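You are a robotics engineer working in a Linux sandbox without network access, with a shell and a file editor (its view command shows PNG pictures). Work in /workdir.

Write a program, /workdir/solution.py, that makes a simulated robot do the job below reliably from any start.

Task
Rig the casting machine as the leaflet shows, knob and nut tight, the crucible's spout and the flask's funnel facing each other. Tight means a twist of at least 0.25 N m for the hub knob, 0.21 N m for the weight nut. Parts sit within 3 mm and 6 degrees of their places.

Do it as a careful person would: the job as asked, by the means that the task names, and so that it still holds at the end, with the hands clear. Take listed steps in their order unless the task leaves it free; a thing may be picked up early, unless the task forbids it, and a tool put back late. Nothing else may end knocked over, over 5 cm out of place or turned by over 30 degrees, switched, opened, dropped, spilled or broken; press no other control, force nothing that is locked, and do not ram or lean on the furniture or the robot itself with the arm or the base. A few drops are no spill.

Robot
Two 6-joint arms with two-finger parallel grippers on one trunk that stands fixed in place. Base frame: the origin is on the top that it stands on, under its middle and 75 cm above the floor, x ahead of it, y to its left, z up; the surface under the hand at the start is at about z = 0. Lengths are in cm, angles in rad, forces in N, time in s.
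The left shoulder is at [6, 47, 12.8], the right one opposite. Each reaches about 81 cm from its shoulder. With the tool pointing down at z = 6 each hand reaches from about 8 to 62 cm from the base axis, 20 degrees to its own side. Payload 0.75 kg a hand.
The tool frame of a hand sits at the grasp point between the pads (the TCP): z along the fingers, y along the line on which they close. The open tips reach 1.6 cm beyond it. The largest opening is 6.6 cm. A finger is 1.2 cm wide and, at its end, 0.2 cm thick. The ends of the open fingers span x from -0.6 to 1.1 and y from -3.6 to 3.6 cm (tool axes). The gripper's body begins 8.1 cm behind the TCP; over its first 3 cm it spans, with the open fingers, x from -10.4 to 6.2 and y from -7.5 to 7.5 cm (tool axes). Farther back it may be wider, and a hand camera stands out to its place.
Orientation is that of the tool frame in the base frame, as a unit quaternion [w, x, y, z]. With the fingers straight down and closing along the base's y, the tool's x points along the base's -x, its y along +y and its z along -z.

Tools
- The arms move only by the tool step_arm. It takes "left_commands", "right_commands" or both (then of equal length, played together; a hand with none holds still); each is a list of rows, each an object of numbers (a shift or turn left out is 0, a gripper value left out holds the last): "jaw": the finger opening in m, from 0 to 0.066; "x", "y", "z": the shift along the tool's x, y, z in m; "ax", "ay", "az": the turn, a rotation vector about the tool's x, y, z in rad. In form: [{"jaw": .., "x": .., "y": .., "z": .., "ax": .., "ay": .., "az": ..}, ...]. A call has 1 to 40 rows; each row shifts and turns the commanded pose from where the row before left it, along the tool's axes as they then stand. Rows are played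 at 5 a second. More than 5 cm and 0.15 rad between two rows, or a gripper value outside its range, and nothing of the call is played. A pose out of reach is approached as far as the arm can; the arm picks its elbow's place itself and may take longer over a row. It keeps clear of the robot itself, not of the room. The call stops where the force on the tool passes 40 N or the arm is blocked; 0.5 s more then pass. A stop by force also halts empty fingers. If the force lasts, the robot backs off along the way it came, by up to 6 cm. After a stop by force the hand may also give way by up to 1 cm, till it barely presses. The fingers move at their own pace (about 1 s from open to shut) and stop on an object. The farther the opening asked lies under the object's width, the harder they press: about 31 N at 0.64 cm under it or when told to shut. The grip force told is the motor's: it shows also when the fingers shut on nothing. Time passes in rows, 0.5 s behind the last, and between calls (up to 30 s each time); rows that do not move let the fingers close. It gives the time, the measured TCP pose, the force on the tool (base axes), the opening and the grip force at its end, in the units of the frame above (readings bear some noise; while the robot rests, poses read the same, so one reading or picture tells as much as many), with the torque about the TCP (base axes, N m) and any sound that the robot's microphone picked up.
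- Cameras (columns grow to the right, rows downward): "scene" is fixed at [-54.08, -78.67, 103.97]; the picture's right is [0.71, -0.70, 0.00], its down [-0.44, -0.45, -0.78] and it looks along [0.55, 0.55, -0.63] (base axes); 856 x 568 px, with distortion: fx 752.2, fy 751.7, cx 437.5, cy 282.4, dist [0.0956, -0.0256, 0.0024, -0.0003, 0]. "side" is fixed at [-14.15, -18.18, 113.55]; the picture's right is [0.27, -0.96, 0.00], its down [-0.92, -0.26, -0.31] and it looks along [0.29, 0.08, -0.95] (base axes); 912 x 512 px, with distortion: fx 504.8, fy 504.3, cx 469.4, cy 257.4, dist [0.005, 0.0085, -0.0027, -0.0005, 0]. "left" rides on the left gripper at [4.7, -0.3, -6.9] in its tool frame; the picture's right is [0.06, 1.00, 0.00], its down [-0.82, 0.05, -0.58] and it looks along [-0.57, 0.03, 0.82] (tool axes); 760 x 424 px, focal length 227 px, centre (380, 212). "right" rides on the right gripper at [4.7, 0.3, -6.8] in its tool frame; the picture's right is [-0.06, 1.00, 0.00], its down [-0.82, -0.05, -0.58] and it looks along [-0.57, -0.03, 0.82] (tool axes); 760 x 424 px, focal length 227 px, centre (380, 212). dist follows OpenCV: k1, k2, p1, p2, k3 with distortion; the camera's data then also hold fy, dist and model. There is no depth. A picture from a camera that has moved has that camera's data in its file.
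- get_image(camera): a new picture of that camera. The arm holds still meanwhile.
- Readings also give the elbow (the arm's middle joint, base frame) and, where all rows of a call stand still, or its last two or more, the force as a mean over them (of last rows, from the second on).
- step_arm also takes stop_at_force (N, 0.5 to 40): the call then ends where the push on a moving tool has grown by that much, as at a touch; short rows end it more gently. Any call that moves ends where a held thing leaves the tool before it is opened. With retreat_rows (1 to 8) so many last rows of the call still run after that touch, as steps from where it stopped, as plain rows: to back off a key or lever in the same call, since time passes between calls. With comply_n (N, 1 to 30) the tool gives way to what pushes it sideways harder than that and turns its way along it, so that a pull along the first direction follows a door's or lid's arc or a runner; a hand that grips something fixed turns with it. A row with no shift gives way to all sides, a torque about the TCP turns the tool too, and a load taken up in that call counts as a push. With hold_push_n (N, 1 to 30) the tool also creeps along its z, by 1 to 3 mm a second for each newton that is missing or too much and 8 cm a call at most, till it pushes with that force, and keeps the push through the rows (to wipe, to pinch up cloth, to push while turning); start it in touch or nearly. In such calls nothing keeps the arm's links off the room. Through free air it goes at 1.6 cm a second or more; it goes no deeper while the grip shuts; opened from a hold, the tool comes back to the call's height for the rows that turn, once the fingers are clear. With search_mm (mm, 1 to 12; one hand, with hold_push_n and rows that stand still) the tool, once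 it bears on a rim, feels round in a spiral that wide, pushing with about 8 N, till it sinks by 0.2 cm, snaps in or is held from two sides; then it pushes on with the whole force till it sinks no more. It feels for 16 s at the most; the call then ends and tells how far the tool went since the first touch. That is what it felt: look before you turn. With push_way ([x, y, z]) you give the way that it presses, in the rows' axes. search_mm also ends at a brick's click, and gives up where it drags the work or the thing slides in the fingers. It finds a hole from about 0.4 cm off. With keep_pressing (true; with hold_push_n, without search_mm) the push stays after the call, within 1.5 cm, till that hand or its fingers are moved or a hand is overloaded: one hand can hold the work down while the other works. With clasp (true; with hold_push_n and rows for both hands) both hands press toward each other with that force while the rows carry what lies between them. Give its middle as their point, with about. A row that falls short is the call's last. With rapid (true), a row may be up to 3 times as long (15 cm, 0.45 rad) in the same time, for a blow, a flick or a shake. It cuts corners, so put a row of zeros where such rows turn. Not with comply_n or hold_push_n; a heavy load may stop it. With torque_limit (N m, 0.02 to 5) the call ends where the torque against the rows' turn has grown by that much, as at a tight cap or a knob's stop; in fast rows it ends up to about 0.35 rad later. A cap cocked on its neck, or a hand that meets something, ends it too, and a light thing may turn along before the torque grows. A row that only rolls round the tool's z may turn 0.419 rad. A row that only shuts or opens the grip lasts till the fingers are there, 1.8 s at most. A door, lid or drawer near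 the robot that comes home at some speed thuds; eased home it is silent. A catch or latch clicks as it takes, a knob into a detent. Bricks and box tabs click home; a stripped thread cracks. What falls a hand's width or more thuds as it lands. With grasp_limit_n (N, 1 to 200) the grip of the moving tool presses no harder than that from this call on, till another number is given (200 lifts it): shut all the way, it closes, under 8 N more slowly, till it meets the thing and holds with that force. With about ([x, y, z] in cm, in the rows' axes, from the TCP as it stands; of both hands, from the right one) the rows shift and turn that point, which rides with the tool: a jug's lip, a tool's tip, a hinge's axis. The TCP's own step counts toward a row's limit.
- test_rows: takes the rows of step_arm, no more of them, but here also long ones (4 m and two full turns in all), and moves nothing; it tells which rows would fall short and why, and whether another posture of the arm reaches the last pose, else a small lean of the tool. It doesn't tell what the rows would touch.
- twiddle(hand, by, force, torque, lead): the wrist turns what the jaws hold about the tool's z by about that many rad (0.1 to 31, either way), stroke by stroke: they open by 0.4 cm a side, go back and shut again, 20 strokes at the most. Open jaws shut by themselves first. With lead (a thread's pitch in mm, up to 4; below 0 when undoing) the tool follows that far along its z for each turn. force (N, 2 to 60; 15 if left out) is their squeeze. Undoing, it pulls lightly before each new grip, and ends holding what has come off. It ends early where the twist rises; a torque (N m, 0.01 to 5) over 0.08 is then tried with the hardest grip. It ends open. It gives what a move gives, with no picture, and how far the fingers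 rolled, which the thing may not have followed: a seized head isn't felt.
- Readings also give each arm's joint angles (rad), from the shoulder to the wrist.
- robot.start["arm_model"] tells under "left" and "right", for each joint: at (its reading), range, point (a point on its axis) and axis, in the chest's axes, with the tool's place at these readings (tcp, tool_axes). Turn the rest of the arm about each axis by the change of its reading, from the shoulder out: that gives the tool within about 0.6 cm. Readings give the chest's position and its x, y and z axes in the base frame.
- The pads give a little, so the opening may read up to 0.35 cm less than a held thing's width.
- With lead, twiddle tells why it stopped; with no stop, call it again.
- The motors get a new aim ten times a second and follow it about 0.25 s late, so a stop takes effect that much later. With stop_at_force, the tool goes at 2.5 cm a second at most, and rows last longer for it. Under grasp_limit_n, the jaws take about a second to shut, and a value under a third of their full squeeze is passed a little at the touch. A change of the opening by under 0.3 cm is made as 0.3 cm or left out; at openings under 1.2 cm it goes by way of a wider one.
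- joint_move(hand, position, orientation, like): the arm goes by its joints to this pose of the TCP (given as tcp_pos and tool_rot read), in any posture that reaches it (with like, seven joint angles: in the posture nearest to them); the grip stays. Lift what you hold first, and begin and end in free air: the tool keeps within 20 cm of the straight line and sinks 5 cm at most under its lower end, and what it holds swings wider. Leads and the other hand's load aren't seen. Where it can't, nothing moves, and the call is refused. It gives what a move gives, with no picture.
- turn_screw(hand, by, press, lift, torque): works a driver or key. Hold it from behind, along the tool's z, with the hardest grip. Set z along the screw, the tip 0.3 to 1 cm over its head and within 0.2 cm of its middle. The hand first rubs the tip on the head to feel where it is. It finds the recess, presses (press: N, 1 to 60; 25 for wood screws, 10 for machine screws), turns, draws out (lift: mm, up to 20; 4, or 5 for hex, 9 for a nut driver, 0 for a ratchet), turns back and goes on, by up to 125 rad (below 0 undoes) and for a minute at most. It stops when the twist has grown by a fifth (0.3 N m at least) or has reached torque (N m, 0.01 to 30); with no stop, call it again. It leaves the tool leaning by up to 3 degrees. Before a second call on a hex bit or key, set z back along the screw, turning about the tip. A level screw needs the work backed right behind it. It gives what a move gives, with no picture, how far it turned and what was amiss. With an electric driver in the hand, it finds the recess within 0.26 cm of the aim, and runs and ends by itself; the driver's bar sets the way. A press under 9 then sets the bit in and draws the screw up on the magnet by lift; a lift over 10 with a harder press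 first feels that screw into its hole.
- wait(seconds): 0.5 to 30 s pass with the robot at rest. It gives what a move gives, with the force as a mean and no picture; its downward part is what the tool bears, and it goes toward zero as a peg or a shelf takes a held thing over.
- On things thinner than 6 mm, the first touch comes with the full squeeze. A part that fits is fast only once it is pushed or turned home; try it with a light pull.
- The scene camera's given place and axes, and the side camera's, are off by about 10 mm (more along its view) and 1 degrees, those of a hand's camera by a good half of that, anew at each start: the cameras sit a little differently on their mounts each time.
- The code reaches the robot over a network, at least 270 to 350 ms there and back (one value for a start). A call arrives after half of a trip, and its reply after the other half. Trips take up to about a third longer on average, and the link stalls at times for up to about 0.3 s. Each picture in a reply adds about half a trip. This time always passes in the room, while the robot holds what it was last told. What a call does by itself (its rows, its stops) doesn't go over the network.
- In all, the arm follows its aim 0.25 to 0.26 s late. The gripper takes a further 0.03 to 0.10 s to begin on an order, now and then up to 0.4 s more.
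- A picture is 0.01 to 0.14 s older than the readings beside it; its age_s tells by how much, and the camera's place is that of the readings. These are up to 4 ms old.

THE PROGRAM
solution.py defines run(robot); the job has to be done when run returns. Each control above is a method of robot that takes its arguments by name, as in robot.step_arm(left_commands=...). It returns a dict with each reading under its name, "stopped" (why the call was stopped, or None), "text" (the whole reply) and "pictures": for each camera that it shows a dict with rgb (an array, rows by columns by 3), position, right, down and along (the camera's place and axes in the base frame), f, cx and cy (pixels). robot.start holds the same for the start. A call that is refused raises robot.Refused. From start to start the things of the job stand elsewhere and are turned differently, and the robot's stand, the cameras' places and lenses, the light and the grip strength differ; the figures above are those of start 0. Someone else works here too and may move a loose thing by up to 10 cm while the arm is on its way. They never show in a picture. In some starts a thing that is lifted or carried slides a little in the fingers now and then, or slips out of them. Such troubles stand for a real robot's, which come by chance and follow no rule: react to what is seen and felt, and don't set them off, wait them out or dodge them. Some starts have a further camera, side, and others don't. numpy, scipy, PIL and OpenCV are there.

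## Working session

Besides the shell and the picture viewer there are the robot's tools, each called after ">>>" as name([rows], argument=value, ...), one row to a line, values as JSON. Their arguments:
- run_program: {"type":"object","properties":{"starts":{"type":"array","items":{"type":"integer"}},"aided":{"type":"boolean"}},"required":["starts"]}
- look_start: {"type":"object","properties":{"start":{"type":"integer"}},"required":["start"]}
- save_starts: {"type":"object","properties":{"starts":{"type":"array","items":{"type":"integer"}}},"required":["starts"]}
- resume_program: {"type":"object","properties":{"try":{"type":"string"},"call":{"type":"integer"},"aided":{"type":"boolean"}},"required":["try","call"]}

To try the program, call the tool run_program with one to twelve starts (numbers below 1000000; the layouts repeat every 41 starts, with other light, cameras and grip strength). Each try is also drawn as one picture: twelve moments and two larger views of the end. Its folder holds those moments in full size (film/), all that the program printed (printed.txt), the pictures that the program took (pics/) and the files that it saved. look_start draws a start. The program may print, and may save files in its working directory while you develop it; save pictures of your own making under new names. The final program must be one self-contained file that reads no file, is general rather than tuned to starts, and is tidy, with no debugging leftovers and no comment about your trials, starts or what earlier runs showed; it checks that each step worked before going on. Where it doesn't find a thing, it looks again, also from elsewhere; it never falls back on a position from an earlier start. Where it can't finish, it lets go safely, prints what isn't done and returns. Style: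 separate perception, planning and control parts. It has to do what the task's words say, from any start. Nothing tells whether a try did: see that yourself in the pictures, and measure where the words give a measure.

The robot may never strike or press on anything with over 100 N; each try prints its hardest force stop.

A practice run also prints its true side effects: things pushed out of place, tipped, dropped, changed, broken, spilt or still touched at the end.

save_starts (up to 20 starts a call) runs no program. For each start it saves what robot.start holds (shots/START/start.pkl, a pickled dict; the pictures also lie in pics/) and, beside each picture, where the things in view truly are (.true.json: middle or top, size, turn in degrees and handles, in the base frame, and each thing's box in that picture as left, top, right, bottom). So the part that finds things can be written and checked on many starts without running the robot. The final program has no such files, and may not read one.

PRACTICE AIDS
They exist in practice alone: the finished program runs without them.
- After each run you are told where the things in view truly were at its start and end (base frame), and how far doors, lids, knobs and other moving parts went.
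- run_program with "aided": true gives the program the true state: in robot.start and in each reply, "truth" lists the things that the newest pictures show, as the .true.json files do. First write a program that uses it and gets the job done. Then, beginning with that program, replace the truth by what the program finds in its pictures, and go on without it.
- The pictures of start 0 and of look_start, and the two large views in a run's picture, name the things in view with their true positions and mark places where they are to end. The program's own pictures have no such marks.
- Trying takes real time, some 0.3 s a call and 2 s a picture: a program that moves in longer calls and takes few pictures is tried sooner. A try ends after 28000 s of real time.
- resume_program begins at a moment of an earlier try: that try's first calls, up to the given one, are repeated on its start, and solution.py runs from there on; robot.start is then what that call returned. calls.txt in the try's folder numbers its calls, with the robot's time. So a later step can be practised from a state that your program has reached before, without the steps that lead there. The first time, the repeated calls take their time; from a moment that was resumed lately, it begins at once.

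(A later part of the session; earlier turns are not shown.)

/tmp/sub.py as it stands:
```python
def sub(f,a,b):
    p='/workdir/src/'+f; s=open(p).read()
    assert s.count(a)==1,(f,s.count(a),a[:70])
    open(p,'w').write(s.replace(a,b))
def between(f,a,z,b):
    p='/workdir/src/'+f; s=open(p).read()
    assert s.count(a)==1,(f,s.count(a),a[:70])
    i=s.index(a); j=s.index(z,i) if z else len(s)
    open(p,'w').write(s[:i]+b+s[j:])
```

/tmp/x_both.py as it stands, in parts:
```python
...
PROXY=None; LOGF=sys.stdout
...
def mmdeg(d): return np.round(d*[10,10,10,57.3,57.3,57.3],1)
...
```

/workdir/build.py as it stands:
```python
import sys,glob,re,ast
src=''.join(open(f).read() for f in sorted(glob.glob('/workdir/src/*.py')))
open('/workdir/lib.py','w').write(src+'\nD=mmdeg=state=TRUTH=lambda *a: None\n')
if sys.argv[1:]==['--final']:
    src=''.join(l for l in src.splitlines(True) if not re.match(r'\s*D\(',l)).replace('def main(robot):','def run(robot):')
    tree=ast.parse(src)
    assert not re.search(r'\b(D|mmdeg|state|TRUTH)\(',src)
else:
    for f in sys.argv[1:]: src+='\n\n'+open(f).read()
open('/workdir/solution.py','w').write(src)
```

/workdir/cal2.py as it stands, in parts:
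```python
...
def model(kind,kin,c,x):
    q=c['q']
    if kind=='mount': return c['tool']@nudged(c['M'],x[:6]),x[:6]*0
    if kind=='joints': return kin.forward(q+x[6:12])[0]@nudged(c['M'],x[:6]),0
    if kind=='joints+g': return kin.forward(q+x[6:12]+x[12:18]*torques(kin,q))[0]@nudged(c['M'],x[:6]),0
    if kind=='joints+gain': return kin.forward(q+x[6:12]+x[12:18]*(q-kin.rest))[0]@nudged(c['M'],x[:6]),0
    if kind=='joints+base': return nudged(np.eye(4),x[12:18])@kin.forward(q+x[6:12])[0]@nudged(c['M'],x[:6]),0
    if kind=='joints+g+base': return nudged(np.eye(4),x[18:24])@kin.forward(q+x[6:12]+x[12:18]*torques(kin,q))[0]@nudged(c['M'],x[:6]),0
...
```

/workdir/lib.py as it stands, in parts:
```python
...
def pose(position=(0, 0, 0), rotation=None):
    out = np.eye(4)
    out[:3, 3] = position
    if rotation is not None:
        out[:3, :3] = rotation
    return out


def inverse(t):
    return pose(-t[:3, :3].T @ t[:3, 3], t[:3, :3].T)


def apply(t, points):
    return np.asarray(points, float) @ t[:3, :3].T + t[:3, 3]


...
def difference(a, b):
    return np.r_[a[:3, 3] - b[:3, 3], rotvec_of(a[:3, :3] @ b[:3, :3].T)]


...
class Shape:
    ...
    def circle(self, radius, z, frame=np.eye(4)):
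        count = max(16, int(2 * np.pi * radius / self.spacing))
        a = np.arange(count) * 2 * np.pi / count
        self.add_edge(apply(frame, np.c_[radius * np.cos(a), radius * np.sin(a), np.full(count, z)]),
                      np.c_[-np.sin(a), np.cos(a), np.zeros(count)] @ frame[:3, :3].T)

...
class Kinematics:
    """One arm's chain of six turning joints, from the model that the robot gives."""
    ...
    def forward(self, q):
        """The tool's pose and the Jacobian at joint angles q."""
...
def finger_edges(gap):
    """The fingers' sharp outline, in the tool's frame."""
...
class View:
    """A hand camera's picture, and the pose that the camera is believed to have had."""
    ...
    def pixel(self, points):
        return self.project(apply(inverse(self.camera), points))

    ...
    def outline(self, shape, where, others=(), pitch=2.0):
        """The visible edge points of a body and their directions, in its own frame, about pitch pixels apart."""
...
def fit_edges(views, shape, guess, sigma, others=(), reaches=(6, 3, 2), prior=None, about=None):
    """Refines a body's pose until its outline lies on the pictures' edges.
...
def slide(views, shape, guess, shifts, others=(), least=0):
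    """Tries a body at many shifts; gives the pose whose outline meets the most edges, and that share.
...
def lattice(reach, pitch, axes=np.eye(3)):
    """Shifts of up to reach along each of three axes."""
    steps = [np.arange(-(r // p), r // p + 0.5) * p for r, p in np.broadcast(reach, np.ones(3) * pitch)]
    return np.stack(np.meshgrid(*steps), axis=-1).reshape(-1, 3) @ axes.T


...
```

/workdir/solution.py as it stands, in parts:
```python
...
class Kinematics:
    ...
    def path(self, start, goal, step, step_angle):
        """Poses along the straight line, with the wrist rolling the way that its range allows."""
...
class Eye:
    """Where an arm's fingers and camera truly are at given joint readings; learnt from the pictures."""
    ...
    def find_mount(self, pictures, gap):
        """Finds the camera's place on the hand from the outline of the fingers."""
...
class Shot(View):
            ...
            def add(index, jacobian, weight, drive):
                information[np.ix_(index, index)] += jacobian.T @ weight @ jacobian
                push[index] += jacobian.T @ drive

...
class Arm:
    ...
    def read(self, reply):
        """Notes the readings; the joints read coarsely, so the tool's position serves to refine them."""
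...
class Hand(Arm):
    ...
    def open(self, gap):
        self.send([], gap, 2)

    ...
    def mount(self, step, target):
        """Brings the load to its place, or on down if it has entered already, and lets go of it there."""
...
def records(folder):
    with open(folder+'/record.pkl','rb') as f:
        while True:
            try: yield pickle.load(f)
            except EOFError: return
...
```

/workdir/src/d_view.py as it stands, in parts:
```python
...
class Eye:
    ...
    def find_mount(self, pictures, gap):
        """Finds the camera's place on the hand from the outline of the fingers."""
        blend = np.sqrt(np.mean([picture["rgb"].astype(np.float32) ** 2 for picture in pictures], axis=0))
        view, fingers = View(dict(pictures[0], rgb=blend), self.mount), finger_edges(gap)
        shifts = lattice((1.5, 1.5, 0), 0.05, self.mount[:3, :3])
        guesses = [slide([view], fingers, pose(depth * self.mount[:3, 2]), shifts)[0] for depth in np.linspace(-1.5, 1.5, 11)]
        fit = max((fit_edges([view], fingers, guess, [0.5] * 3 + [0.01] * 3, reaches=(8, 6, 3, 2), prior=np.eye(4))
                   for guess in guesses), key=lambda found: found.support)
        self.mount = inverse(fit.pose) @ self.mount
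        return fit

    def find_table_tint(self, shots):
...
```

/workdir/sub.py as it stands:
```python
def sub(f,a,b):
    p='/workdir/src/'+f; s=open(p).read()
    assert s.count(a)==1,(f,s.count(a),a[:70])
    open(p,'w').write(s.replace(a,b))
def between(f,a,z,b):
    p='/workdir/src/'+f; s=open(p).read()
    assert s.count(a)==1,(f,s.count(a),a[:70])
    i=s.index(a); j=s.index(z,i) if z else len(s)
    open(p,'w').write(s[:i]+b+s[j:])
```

```bash
cd /workdir; ./ask a <<'E'
h=job.hands[1]
shots=[s for s in scene.survey if s.eye is h.eye]
pic=PROXY.start['pictures'][h.side]
axes = Rotation.from_matrix(np.column_stack([pic[key] for key in ("right", "down", "along")])).as_matrix()
q0=np.array(PROXY.start[h.side+"_joint angles"])[Kinematics.JOINTS]
m0=inverse(h.model.forward(q0)[0]) @ pose(pic["position"], axes)
blend = np.sqrt(np.mean([s.rgb.astype(np.float32) ** 2 for s in shots], axis=0))
print(pic['f'],pic['cx'],pic['cy'],pic['rgb'].shape)
view, fingers = View(dict(pic, rgb=blend), m0), finger_edges(6.6)
shifts = lattice((1.5, 1.5, 0), 0.05, m0[:3, :3])
fits=[]
for depth in np.linspace(-2.4,2.4,17):
    g,sc=slide([view], fingers, pose(depth * m0[:3, 2]), shifts)
    f=fit_edges([view], fingers, g, [0.5] * 3 + [0.01] * 3, reaches=(8, 6, 3, 2), prior=np.eye(4))
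    fits.append(f)
    m=inverse(f.pose)@m0
    print('%.1f %.2f %.3f'%(depth,sc,f.support),f.count,m[:3,3],mmdeg(difference(m,m0)))
im=cv2.resize(blend.astype(np.uint8)[:,:,::-1],None,fx=2,fy=2,interpolation=cv2.INTER_CUBIC)
def draw(where,col):
    pts,t=view.outline(fingers,where)
    for p in view.pixel(apply(where,pts)): cv2.circle(im,(int(2*p[0]+0.5),int(2*p[1]+0.5)),1,col,-1)
draw(m0@inverse(h.eye.mount),(0,0,255)); draw(np.eye(4),(0,255,0))
cv2.imwrite('/tmp/m.png',im)
E
```

```text
227.0 380.0 212.0 (424, 760, 3)
-2.4 0.35 0.429 173 [ 3.74 -0.77 -3.49] [ -3.  -10.1  24.3  -0.2  -0.    0.6]
-2.1 0.36 0.412 179 [ 3.77  1.54 -3.65] [-2.6 13.1 22.8 -0.8  0.2 -0.7]
-1.8 0.40 0.427 190 [ 3.99 -0.68 -3.9 ] [-0.5 -9.1 20.3 -0.3 -0.2  0. ]
-1.5 0.40 0.421 203 [ 4.14 -0.53 -4.24] [ 1.1 -7.7 16.8 -0.3 -0.1  0.3]
-1.2 0.40 0.421 209 [ 4.23 -0.52 -4.38] [ 1.9 -7.6 15.4 -0.4 -0.1 -0.1]
-0.9 0.41 0.444 221 [ 4.45 -0.41 -4.75] [ 4.1 -6.5 11.8 -0.4 -0.2 -0.3]
-0.6 0.42 0.438 226 [ 4.52 -0.35 -4.9 ] [ 4.8 -5.8 10.3 -0.3 -0.2 -0.2]
-0.3 0.41 0.458 232 [ 4.57  1.24 -5.16] [ 5.3 10.   7.6 -0.7  0.1 -0.2]
0.0 0.42 0.467 247 [ 4.95 -0.04 -5.77] [ 9.2 -2.7  1.6 -0.4 -0.2 -0.1]
0.3 0.45 0.465 247 [ 4.97 -0.03 -5.78] [ 9.3 -2.7  1.5 -0.3 -0.2 -0.2]
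0.6 0.56 0.695 248 [ 5.18  0.73 -5.92] [11.5  5.   0.  -0.3  0.1  0.7]
0.9 0.49 0.696 248 [ 5.18  0.73 -5.92] [11.5  5.   0.  -0.3  0.1  0.7]
1.2 0.50 0.767 260 [ 5.37  1.39 -6.59] [13.3 11.6 -6.6  0.5  0.2  2.9]
1.5 0.72 0.819 264 [ 5.6   0.   -6.92] [15.6 -2.3 -9.9 -1.4  0.1 -2.1]
1.8 0.64 0.819 264 [ 5.6   0.   -6.92] [15.6 -2.3 -9.9 -1.4  0.1 -2.1]
2.1 0.72 0.955 265 [ 5.91  0.7  -7.79] [ 18.7   4.6 -18.6  -0.5   0.1   0.3]
2.4 0.94 0.955 265 [ 5.91  0.7  -7.79] [ 18.7   4.6 -18.6  -0.5   0.1   0.3]
```

View /tmp/m.png

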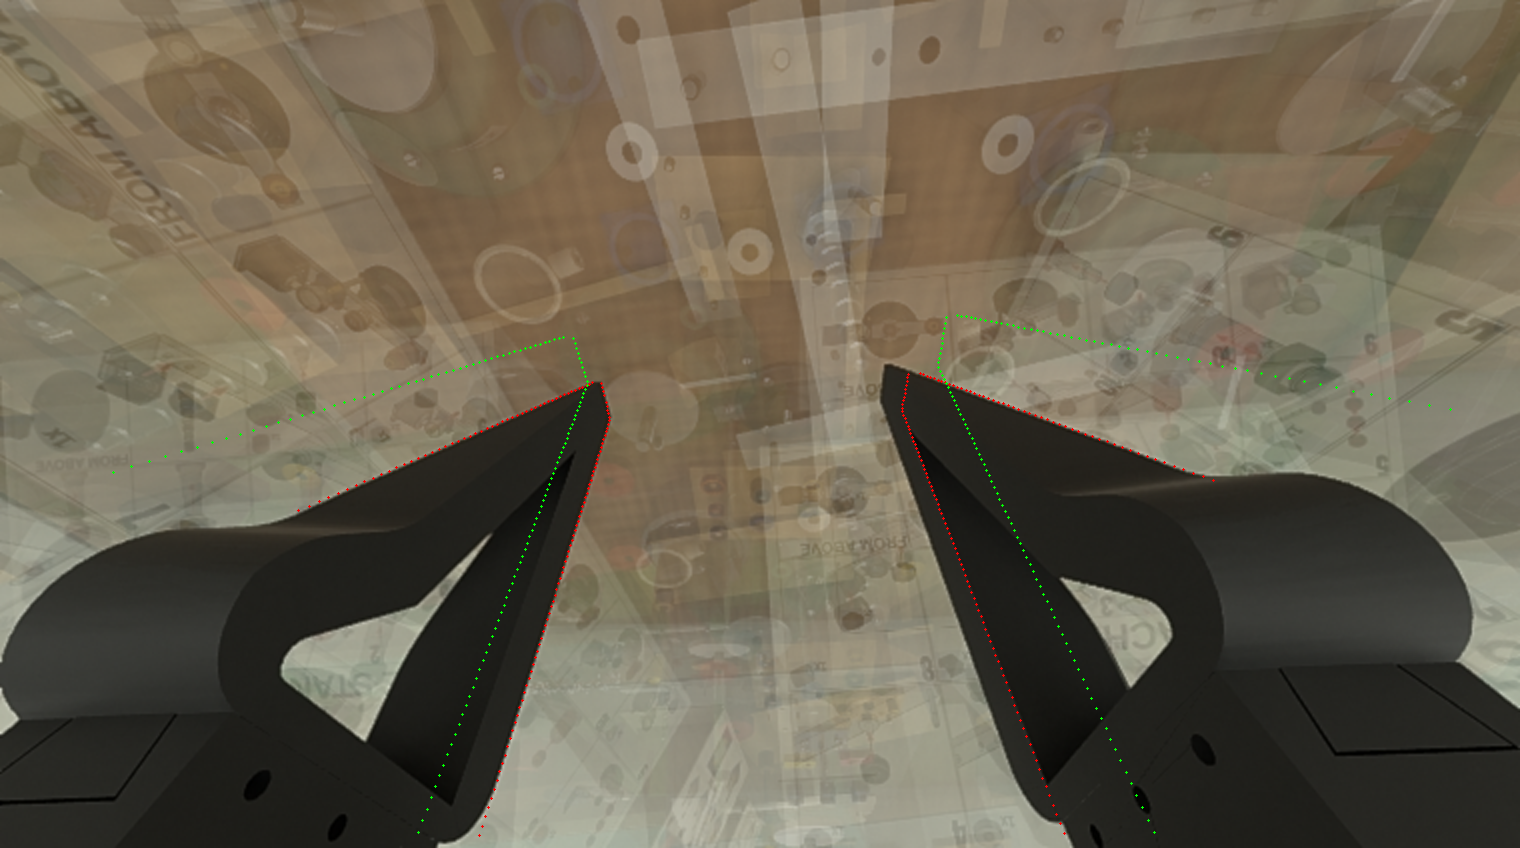

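```bash
cd /workdir; pkill -f srv.py
cat > /tmp/mt.py <<'E'
import sys,glob,pickle,time
G={'__name__':'sol'}; exec(compile(open('/workdir/solution.py').read(),'solution.py','exec'),G); globals().update({k:v for k,v in G.items() if not k.startswith('__')})
seen=set()
for run in sorted(glob.glob('/workdir/runs/0[34]*_start*'),reverse=True):
    s=run.split('start')[1]
    if s in seen or not os.path.exists(run+'/record.pkl'): continue
    seen.add(s)
    rs=records(run); start=next(rs); pics={'left':[],'right':[]}
    for name,kw,r in rs:
        if name=='get_image': pics[kw['camera']].append(r['pictures'][kw['camera']])
        if len(pics['right'])>=8: break
    out=s+': '
    for side in ('left','right'):
        model=Kinematics(start,side); pic=start['pictures'][side]
        axes = Rotation.from_matrix(np.column_stack([pic[key] for key in ("right", "down", "along")])).as_matrix()
        m0=inverse(model.forward(np.array(start[side+"_joint angles"])[Kinematics.JOINTS])[0]) @ pose(pic["position"], axes)
        e=Eye(model,m0); f=e.find_mount(pics[side][:8],6.6)
        d=difference(e.mount,m0)
        out+=' %.2f %s %s %s |'%(f.support, np.round(e.mount[:3,3],1), np.round(d[:3]@m0[:3,:3],1), np.round(np.degrees(d[3:]),1))
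    print(out,flush=True)
E
time ./py /tmp/mt.py
```

```text
113:  0.93 [ 4.5 -0.6 -6.3] [-0.4 -0.1  0.6] [ 0.5 -0.3 -0.4] | 0.82 [ 5.6  0.  -6.9] [-0.3 -0.7 -1.7] [-1.4  0.1 -2.1] |
112:  0.94 [ 5.5  0.1 -6.3] [ 0.4 -0.9  0. ] [-0.1 -0.2 -0. ] | 0.93 [ 4.9  0.3 -6.5] [ 0.1 -0.4  0.3] [ 0.1  0.  -0.5] |
111:  0.94 [ 4.7 -0.3 -6.3] [ 0.1 -0.4  0.5] [-0.5 -0.1  0.1] | 0.93 [ 4.9  0.4 -7.4] [ 0.1  0.1 -0.5] [-0.2 -0.1  0.3] |
110:  0.93 [ 5.1 -0.3 -6.9] [-0.1 -0.3 -0.2] [-0.1  0.1 -0.5] | 0.94 [ 5.   0.2 -6.2] [-0.1 -0.6  0.5] [ 0.2 -0.2 -0.2] |
109:  0.94 [ 4.8 -0.8 -7.3] [-0.5  0.2 -0.4] [ 0.4 -0.6  0.2] | 0.94 [ 5.4  0.9 -7.3] [ 0.6 -0.4 -0.8] [0.5 0.4 0.5] |
108:  0.94 [ 5.5 -0.3 -7.5] [ 0.1 -0.3 -1. ] [ 0.  -0.5 -0.4] | 0.94 [ 4.8 -0.  -6.3] [-0.2 -0.4  0.4] [ 0.2 -0.3  0.4] |
103:  0.91 [ 4.1 -0.2 -6.4] [0.1 0.3 0.8] [ 0.  -0.5 -0.3] | 0.95 [ 5.4 -0.  -7.2] [-0.3 -0.4 -0.7] [ 0.1  0.3 -0.3] |
102:  0.94 [ 5.  -0.6 -6.9] [-0.2 -0.5 -0.2] [ 0.1 -0.2  0.2] | 0.95 [ 5.1  0.2 -6.8] [-0.1 -0.4 -0.1] [-0.  -0.2  0.3] |
107:  0.94 [ 4.4 -0.4 -7.3] [-0.   0.4 -0.3] [-0.6 -0.4  0.2] | 0.94 [ 4.9  0.3 -6.8] [-0.  -0.2  0. ] [ 0.6  0.  -0.1] |
106:  0.94 [ 4.8 -0.5 -7. ] [-0.1  0.1  0. ] [-0.1 -0.7 -0.2] | 0.94 [ 4.7 -0.8 -6.7] [-1.1  0.   0.2] [ 0.2 -0.4 -0.1] |
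105:  0.94 [ 4.5 -0.3 -6.7] [-0.1  0.1  0.4] [-0.1 -0.2 -0.8] | 0.93 [ 4.2  0.2 -6.8] [-0.1  0.3  0.4] [0.6 0.2 0.2] |
104:  0.94 [ 4.7 -0.4 -6.1] [-0.1 -0.4  0.7] [ 0.1 -0.1 -0.5] | 0.94 [ 5.   0.3 -7.2] [ 0.1 -0.1 -0.3] [ 0.3 -0.5 -0. ] |
101:  0.95 [ 5.5 -0.3 -7.4] [-0.1 -0.3 -0.9] [-0.1 -0.2  0.2] | 0.92 [ 4.7 -0.2 -7.3] [-0.5  0.3 -0.2] [-0.3 -0.1  0.3] |
100:  0.94 [ 4.8  0.  -7.3] [ 0.4  0.2 -0.4] [ 0.3  0.3 -0. ] | 0.92 [ 4.1  0.2 -6. ] [-0.1 -0.   1.1] [ 0.3 -0.1  0.3] |
99:  0.95 [ 5.7 -0.1 -7. ] [ 0.4 -0.7 -0.7] [-0.6 -0.7  0. ] | 0.93 [ 5.   0.5 -7.3] [ 0.2 -0.1 -0.5] [ 0.4 -0.1  0.2] |
98:  0.95 [ 5.1 -0.9 -7.5] [-0.6  0.  -0.6] [-0.8 -0.6 -0.4] | 0.95 [ 5.1  0.4 -7.3] [ 0.1 -0.1 -0.6] [-0.2  0.2  0.6] |
97:  0.94 [ 4.9 -0.6 -6.7] [-0.4 -0.2  0.1] [-0.8  0.4 -0.7] | 0.94 [ 4.5  0.9 -6.4] [ 0.6 -0.1  0.5] [-0.1 -0.7  0.2] |
96:  0.93 [ 5.4 -0.4 -7.5] [ 0.  -0.3 -1. ] [ 0.1 -0.8 -0.4] | 0.94 [ 4.4  0.1 -7.5] [-0.2  0.6 -0.3] [ 0.1  0.4 -0. ] |
95:  0.95 [ 4.8 -0.3 -7.5] [ 0.1  0.3 -0.5] [-0.1  0.5 -0.6] | 0.95 [ 5.5  0.8 -7.1] [ 0.5 -0.6 -0.6] [ 0.1 -0.1  0.4] |
94:  0.93 [ 4.6 -0.7 -7.1] [-0.5  0.1 -0.1] [-0.8 -0.1 -0.2] | 0.94 [ 4.3  0.6 -6.7] [0.3 0.1 0.4] [ 1.  -0.3 -0.3] |
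93:  0.93 [ 3.9 -0.8 -7. ] [-0.5  0.6  0.3] [-0.2 -0.5 -0.1] | 0.94 [ 5.   0.1 -7.6] [-0.2  0.2 -0.7] [ 0.2 -0.  -0. ] |
92:  0.94 [ 4.4 -0.9 -6.4] [-0.7 -0.2  0.5] [-0.5  0.1 -0. ] | 0.94 [ 4.9  0.3 -6.8] [-0.  -0.3 -0. ] [ 0.4  0.  -0. ] |
90:  0.94 [ 4.  -0.4 -6.7] [-0.3  0.4  0.5] [-0.5  0.3 -0.9] | 0.93 [ 4.4  0.  -6.6] [-0.3  0.1  0.5] [ 0.3 -0.1  0.2] |
88:  0.95 [ 4.7 -0.3 -6.9] [-0.  -0.2 -0.1] [-0.3  0.2  0.5] | 0.94 [ 4.2  0.4 -7.4] [ 0.1  0.8 -0.1] [-0.1  0.1 -0.2] |
87:  0.94 [ 4.7 -0.4 -7.3] [-0.1  0.2 -0.3] [-0.8  0.2  0.1] | 0.94 [ 4.7  0.4 -6.2] [ 0.1 -0.4  0.6] [0.3 0.2 0.6] |
86:  0.94 [ 4.7 -0.3 -6.5] [ 0.  -0.1  0.4] [-0.  -0.  -0.5] | 0.95 [ 5.2 -0.6 -7.2] [-0.9 -0.1 -0.5] [ 0.5  0.2 -0.1] |
85:  0.93 [ 4.1 -0.7 -6.2] [-0.4  0.   1. ] [ 0.2 -0.1  0.2] | 0.95 [ 4.6  0.4 -7.4] [ 0.1  0.3 -0.3] [-0.   0.1  0.5] |
84:  0.95 [ 5.1 -0.2 -6.7] [-0.1 -0.4  0.1] [-0.1  0.2 -0.8] | 0.95 [ 4.8  0.2 -7. ] [-0.2  0.1 -0.1] [ 0.3 -0.2 -0.1] |
83:  0.93 [ 4.7 -0.1 -6.9] [ 0.1 -0.1 -0. ] [ 0.5 -0.3 -0.5] | 0.94 [ 5.6  0.5 -7.1] [ 0.2 -0.6 -0.7] [0.4 0.  0.1] |
82:  0.94 [ 4.4  0.1 -7.1] [0.4 0.4 0. ] [-0.5 -0.5 -0.2] | 0.92 [ 3.9  0.2 -5.6] [-0.  -0.1  1.5] [-0.7  0.8  0.9] |
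63:  0.92 [ 3.8  0.4 -6.4] [0.6 0.4 0.8] [ 0.3 -0.4  0.2] | 0.93 [ 4.2  0.3 -6.8] [0.  0.3 0.3] [-0.4  0.1 -0.2] |
50:  0.95 [ 4.6  0.2 -7.7] [ 0.6  0.5 -0.6] [-0.5 -0.5  0.1] | 0.94 [ 4.5 -0.3 -6.9] [-0.5  0.1  0.1] [ 0.9 -0.5 -0.5] |
48:  0.95 [ 5.  -0.1 -7.7] [ 0.2  0.1 -0.9] [-0.5 -0.6  0.2] | 0.94 [ 4.7  0.7 -6.4] [ 0.4 -0.3  0.4] [ 0.  -0.2  0.5] |
39:  0.94 [ 4.8 -0.3 -6.4] [-0.1 -0.3  0.4] [-0.  -0.3 -0.5] | 0.93 [ 4.1 -0.1 -6.7] [-0.3  0.4  0.6] [-0.  -0.2  0. ] |
38:  0.92 [ 4.  -0.2 -6.4] [-0.   0.3  0.8] [-0.5 -0.3 -0. ] | 0.92 [ 3.7 -0.1 -6.1] [-0.4  0.4  1.2] [ 0.1 -0.2  0. ] |
37:  0.94 [ 4.7 -0.5 -6.3] [-0.3 -0.3  0.6] [ 0.1  0.2 -0.2] | 0.95 [ 4.9  0.6 -7. ] [ 0.3 -0.1 -0.2] [-0.3  0.2  0.1] |
35:  0.91 [ 3.5 -0.1 -6.2] [0.  0.7 1.4] [-0.3  0.5 -0.1] | 0.94 [ 5.   0.5 -7.9] [ 0.1  0.3 -1. ] [-0.1 -0.5  1.3] |
33:  0.95 [ 4.5 -0.  -6.3] [ 0.1 -0.2  0.7] [-0.2 -0.2 -0.2] | 0.94 [ 4.9  0.8 -6.5] [ 0.5 -0.4  0.3] [-0.1  0.   0.8] |
5:  0.92 [ 4.  -0.6 -6.1] [-0.3 -0.   1. ] [-0.5 -0.1  0.1] | 0.93 [ 4.2  0.6 -7.1] [0.3 0.5 0.1] [ 0.1 -0.6  0.6] |
4:  0.92 [ 4.2 -0.6 -6.7] [-0.4  0.1  0.3] [-0.1 -0.  -0.1] | 0.95 [ 5.3 -0.1 -8.1] [-0.4  0.3 -1.3] [-0.4 -0.5 -0.1] |
2:  0.93 [ 4.3 -0.8 -6.1] [-0.4 -0.3  0.9] [-0.3  0.1 -0.3] | 0.94 [ 4.3  0.4 -7.5] [ 0.1  0.6 -0.3] [-0.4 -0.5  0.4] |
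11:  0.94 [ 4.6  0.2 -7.6] [ 0.6  0.5 -0.4] [-1.   0.  -0.5] | 0.94 [ 5.1  0.2 -7.3] [-0.  -0.1 -0.5] [-0.1 -0.5 -0.3] |
10:  0.95 [ 5.6 -0.2 -7.2] [ 0.2 -0.5 -0.7] [-0.5 -0.6 -0.5] | 0.93 [ 4.6 -0.4 -6.4] [-0.6 -0.2  0.5] [-0.5 -0.3  0.2] |
0:  0.94 [ 4.8 -0.4 -7.2] [-0.2  0.2 -0.2] [0.2 0.1 0.2] | 0.93 [ 4.3  0.7 -6.3] [ 0.5 -0.   0.7] [ 0.9 -0.6 -0.5] |
36:  0.94 [ 4.7  0.1 -6.3] [ 0.3 -0.3  0.6] [ 0.3 -0.3 -0.2] | 0.94 [ 4.8 -0.4 -6.9] [-0.7 -0.1 -0. ] [-0.2  0.3  0.1] |
34:  0.94 [ 5.6 -0.8 -8. ] [-0.6 -0.2 -1.5] [-0.4  0.1  0.1] | 0.95 [ 5.1  0.5 -7.2] [ 0.1 -0.1 -0.5] [ 0.7 -0.3  0. ] |
32:  0.95 [ 5.2 -0.4 -7.2] [-0.2 -0.2 -0.5] [ 0.9  0.4 -0.3] | 0.94 [ 5.3  0.2 -7.8] [-0.2  0.  -1. ] [ 0.3 -0.4  0.3] |
31:  0.95 [ 4.9 -0.5 -7.4] [-0.2  0.1 -0.6] [ 0.  -0.1  0.4] | 0.94 [ 4.6  0.5 -6.5] [ 0.2 -0.2  0.3] [-0.4 -0.2  0.4] |
27:  0.93 [ 5.3 -0.6 -6.5] [-0.1 -0.8  0.1] [-0.2 -0.4 -0.5] | 0.94 [ 4.6  0.2 -7.1] [-0.   0.2 -0.2] [ 0.4  0.6 -0. ] |
30:  0.95 [ 5.5  0.2 -6.9] [ 0.5 -0.6 -0.5] [-0.8  0.1 -0.7] | 0.92 [ 4.3  0.3 -5.6] [ 0.  -0.4  1.3] [ 0.4  0.1 -0. ] |
29:  0.95 [ 4.9 -0.6 -6.8] [-0.1 -0.4 -0.1] [-0.2 -0.2  0.7] | 0.94 [ 4.9  0.6 -6.7] [ 0.3 -0.3 -0.1] [-0.3  0.1 -0.5] |
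28:  0.93 [ 4.5  0.  -6.3] [ 0.3 -0.3  0.6] [-0.2  0.1  0.1] | 0.93 [ 4.6  0.1 -6.6] [-0.2 -0.1  0.3] [ 0.5 -0.9  0.3] |
26:  0.95 [ 5.7  0.1 -6.8] [ 0.4 -0.9 -0.5] [-0.1 -0.  -0.6] | 0.95 [ 4.9 -0.1 -7.3] [-0.4  0.1 -0.4] [ 0.2 -0.2 -0. ] |
25:  0.95 [ 5.  -0.7 -6.9] [-0.4 -0.3 -0.2] [-0.9  0.3 -0.3] | 0.94 [ 4.6  0.3 -7.2] [ 0.1  0.2 -0.2] [ 0.4 -0.2 -0. ] |
24:  0.94 [ 4.7  0.  -7.3] [ 0.4  0.3 -0.3] [ 0.2 -0.6 -0.1] | 0.93 [ 4.3  0.1 -6. ] [-0.1 -0.1  1. ] [ 0.5 -0.2 -0.4] |
22:  0.95 [ 5.2 -0.6 -6.6] [-0.2 -0.6  0. ] [-0.2 -0.2  0.2] | 0.95 [ 5.   0.7 -6.8] [ 0.5 -0.4 -0. ] [ 0.6 -0.3  0.2] |
6:  0.94 [ 4.3 -0.3 -6.6] [-0.   0.1  0.4] [-0.1 -0.1 -0.9] | 0.95 [ 4.7  0.1 -8. ] [-0.2  0.6 -0.9] [ 0.3 -0.1 -0.4] |
23:  0.92 [ 3.7 -0.6 -6. ] [-0.4  0.2  1.2] [ 0.1 -0.2 -0.3] | 0.95 [ 4.7  0.5 -7. ] [ 0.2  0.  -0.1] [ 0.4 -0.1  0.6] |
21:  0.95 [ 5.8 -0.3 -7.6] [ 0.2 -0.6 -1.2] [ 0.2 -0.4 -0.1] | 0.94 [ 5.4  0.6 -7.4] [ 0.3 -0.3 -0.8] [-0.1 -0.4  0.6] |
20:  0.94 [ 4.6 -0.  -6.5] [ 0.3 -0.2  0.3] [-0.  -0.1 -0.1] | 0.94 [ 5.1  0.1 -7.2] [-0.2 -0.2 -0.5] [-0.1  0.  -0. ] |
19:  0.95 [ 4.7 -0.7 -7.7] [-0.4  0.4 -0.8] [ 0.3  0.2 -0.3] | 0.93 [ 4.4  0.5 -7.6] [ 0.2  0.7 -0.3] [ 0.6 -0.1  0.6] |
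17:  0.95 [ 5.2 -0.3 -6.4] [ 0.2 -0.7  0.1] [0.6 0.2 0.2] | 0.93 [ 3.6 -0.4 -6.5] [-0.5  0.8  0.9] [ 0.3 -1.  -0. ] |
16:  0.95 [ 5.5 -0.5 -7.4] [-0.2 -0.3 -0.8] [-0.4 -0.1 -0.2] | 0.95 [ 5.4  0.2 -7.6] [-0.1 -0.1 -1. ] [ 0.6 -0.3 -0.7] |
9:  0.95 [ 4.8 -0.5 -7.5] [-0.1  0.3 -0.5] [ 0.6 -0.  -0.1] | 0.93 [ 4.   0.2 -6.5] [-0.1  0.4  0.8] [0.6 0.1 0.2] |
7:  0.93 [ 4.7 -0.  -6.1] [ 0.1 -0.5  0.6] [-0.7 -0.5 -0.3] | 0.94 [ 4.   0.5 -6.7] [0.3 0.5 0.6] [-0.1  0.   0.7] |
18:  0.94 [ 5.1 -0.3 -6.2] [ 0.  -0.7  0.4] [ 0.5 -0.7 -0.4] | 0.93 [ 5.   0.5 -7.2] [ 0.2 -0.1 -0.4] [-0.3  0.1  0.2] |
15:  0.95 [ 5.1 -0.8 -6.7] [-0.6 -0.6 -0.2] [-0.3 -0.2 -0.1] | 0.94 [ 4.7  0.2 -6.8] [-0.2 -0.1  0.1] [-0.3 -0.3 -0.4] |
8:  0.94 [ 4.8 -0.2 -6.7] [ 0.1 -0.1  0.2] [-0.1  0.3  0.3] | 0.93 [ 4.1  0.3 -6.9] [0.1 0.5 0.3] [-0.2 -0.2 -0.4] |
3:  0.94 [ 4.9 -0.8 -7.2] [-0.4  0.1 -0.3] [-0.2 -0.2 -0.3] | 0.94 [ 5.2  0.4 -6.7] [ 0.1 -0.5 -0. ] [-0.1 -0.5 -0.1] |
14:  0.95 [ 5.3 -0.4 -6.7] [-0.2 -0.6 -0.1] [-0.3 -0.3 -0.1] | 0.92 [ 3.9  0.5 -6.3] [0.2 0.3 1. ] [ 0.6 -0.2  0.7] |
13:  0.95 [ 5.1 -0.1 -7.5] [ 0.2  0.1 -0.6] [0.3 0.  0.1] | 0.94 [ 4.7  0.4 -6.6] [ 0.1 -0.2  0.2] [ 0.7 -0.7  0.5] |
12:  0.95 [ 5.8 -0.3 -7.2] [ 0.  -0.6 -0.8] [-0.6 -0.3 -0.5] | 0.94 [ 4.6  0.  -6.6] [-0.3 -0.   0.3] [-0.1 -0.4  0.2] |
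1:  0.94 [ 4.7 -0.6 -7.8] [-0.2  0.6 -0.7] [ 0.5  0.6 -0.3] | 0.94 [ 5.   0.4 -7.2] [ 0.1 -0.1 -0.5] [ 0.2 -0.1  0.4] |
real	0m26.230s
user	0m21.508s
sys	0m2.511s
```

```bash
cd /workdir; cat > /tmp/e.py <<'E'
from sub import *
sub('d_view.py','''        shifts = lattice((1.5, 1.5, 0), 0.05, self.mount[:3, :3])
        guesses = [slide([view], fingers, pose(depth * self.mount[:3, 2]), shifts)[0] for depth in np.linspace(-1.5, 1.5, 11)]
        fit = max((fit_edges([view], fingers, guess, [0.5] * 3 + [0.01] * 3, reaches=(8, 6, 3, 2), prior=np.eye(4))
                   for guess in guesses), key=lambda found: found.support)
        self.mount = inverse(fit.pose) @ self.mount
        return fit
''','''        shifts = lattice((2.2, 2.2, 0), 0.05, self.mount[:3, :3])
        guesses = [slide([view], fingers, pose(depth * self.mount[:3, 2]), shifts)[0] for depth in np.linspace(-3.6, 3.6, 25)]
        fit = max((fit_edges([view], fingers, guess, [0.8] * 3 + [0.01] * 3, reaches=(8, 6, 3, 2), prior=np.eye(4))
                   for guess in guesses), key=lambda found: found.support)
        self.mount = inverse(fit.pose) @ self.mount
        return fit
''')
E
./py /tmp/e.py; python3 build.py x_dev.py; time ./py /tmp/mt.py > /tmp/mt2.txt; head -12 /tmp/mt2.txt; awk '{print $2}' /tmp/mt2.txt | sort | uniq -c; sed -e 's/^[^|]*| *//' /tmp/mt2.txt | awk '{print $1}' | sort | uniq -c
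```

```text
113:  0.93 [ 4.5 -0.6 -6.3] [-0.4 -0.1  0.6] [ 0.5 -0.3 -0.4] | 0.96 [ 5.9  0.7 -7.8] [ 0.4 -0.5 -2.6] [-0.5  0.1  0.3] |
112:  0.94 [ 5.5  0.1 -6.3] [ 0.4 -0.9  0. ] [-0.  -0.2 -0. ] | 0.93 [ 4.9  0.3 -6.5] [ 0.1 -0.4  0.3] [ 0.1  0.  -0.5] |
111:  0.94 [ 4.7 -0.3 -6.3] [ 0.1 -0.4  0.5] [-0.5 -0.1  0.1] | 0.93 [ 4.9  0.4 -7.4] [ 0.1  0.1 -0.5] [-0.2 -0.1  0.3] |
110:  0.93 [ 5.1 -0.3 -6.9] [-0.1 -0.3 -0.2] [-0.1  0.1 -0.5] | 0.94 [ 5.   0.2 -6.2] [-0.1 -0.6  0.5] [ 0.2 -0.2 -0.2] |
109:  0.94 [ 4.8 -0.8 -7.3] [-0.5  0.2 -0.4] [ 0.4 -0.6  0.2] | 0.94 [ 5.4  0.9 -7.3] [ 0.6 -0.4 -0.8] [0.5 0.4 0.5] |
108:  0.94 [ 5.5 -0.3 -7.5] [ 0.1 -0.3 -1. ] [ 0.  -0.5 -0.4] | 0.94 [ 4.8 -0.  -6.3] [-0.2 -0.4  0.4] [ 0.2 -0.3  0.4] |
103:  0.90 [ 4.1 -0.2 -6.4] [0.1 0.3 0.8] [ 0.  -0.5 -0.3] | 0.95 [ 5.4 -0.  -7.2] [-0.3 -0.4 -0.7] [ 0.1  0.3 -0.3] |
102:  0.94 [ 5.  -0.6 -6.9] [-0.2 -0.5 -0.2] [ 0.1 -0.2  0.2] | 0.95 [ 5.1  0.2 -6.8] [-0.1 -0.4 -0.1] [-0.  -0.2  0.3] |
107:  0.94 [ 4.4 -0.4 -7.3] [-0.   0.4 -0.3] [-0.6 -0.4  0.2] | 0.94 [ 4.9  0.3 -6.8] [-0.  -0.2  0. ] [ 0.6  0.  -0.1] |
106:  0.94 [ 4.8 -0.5 -7. ] [-0.1  0.1  0. ] [-0.1 -0.7 -0.2] | 0.94 [ 4.7 -0.8 -6.7] [-1.1  0.   0.2] [ 0.2 -0.4 -0.1] |
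105:  0.94 [ 4.5 -0.3 -6.7] [-0.1  0.1  0.4] [-0.1 -0.2 -0.8] | 0.93 [ 4.2  0.2 -6.8] [-0.1  0.3  0.4] [0.6 0.2 0.2] |
104:  0.94 [ 4.7 -0.4 -6.1] [-0.1 -0.4  0.7] [ 0.1 -0.1 -0.5] | 0.94 [ 5.   0.3 -7.2] [ 0.1 -0.1 -0.3] [ 0.3 -0.5 -0. ] |
      1 0.90
      1 0.91
      5 0.92
     12 0.93
     30 0.94
     24 0.95
      6 0.92
     16 0.93
     32 0.94
     18 0.95
      1 0.96
real	0m56.466s
user	0m53.464s
sys	0m2.477s
```

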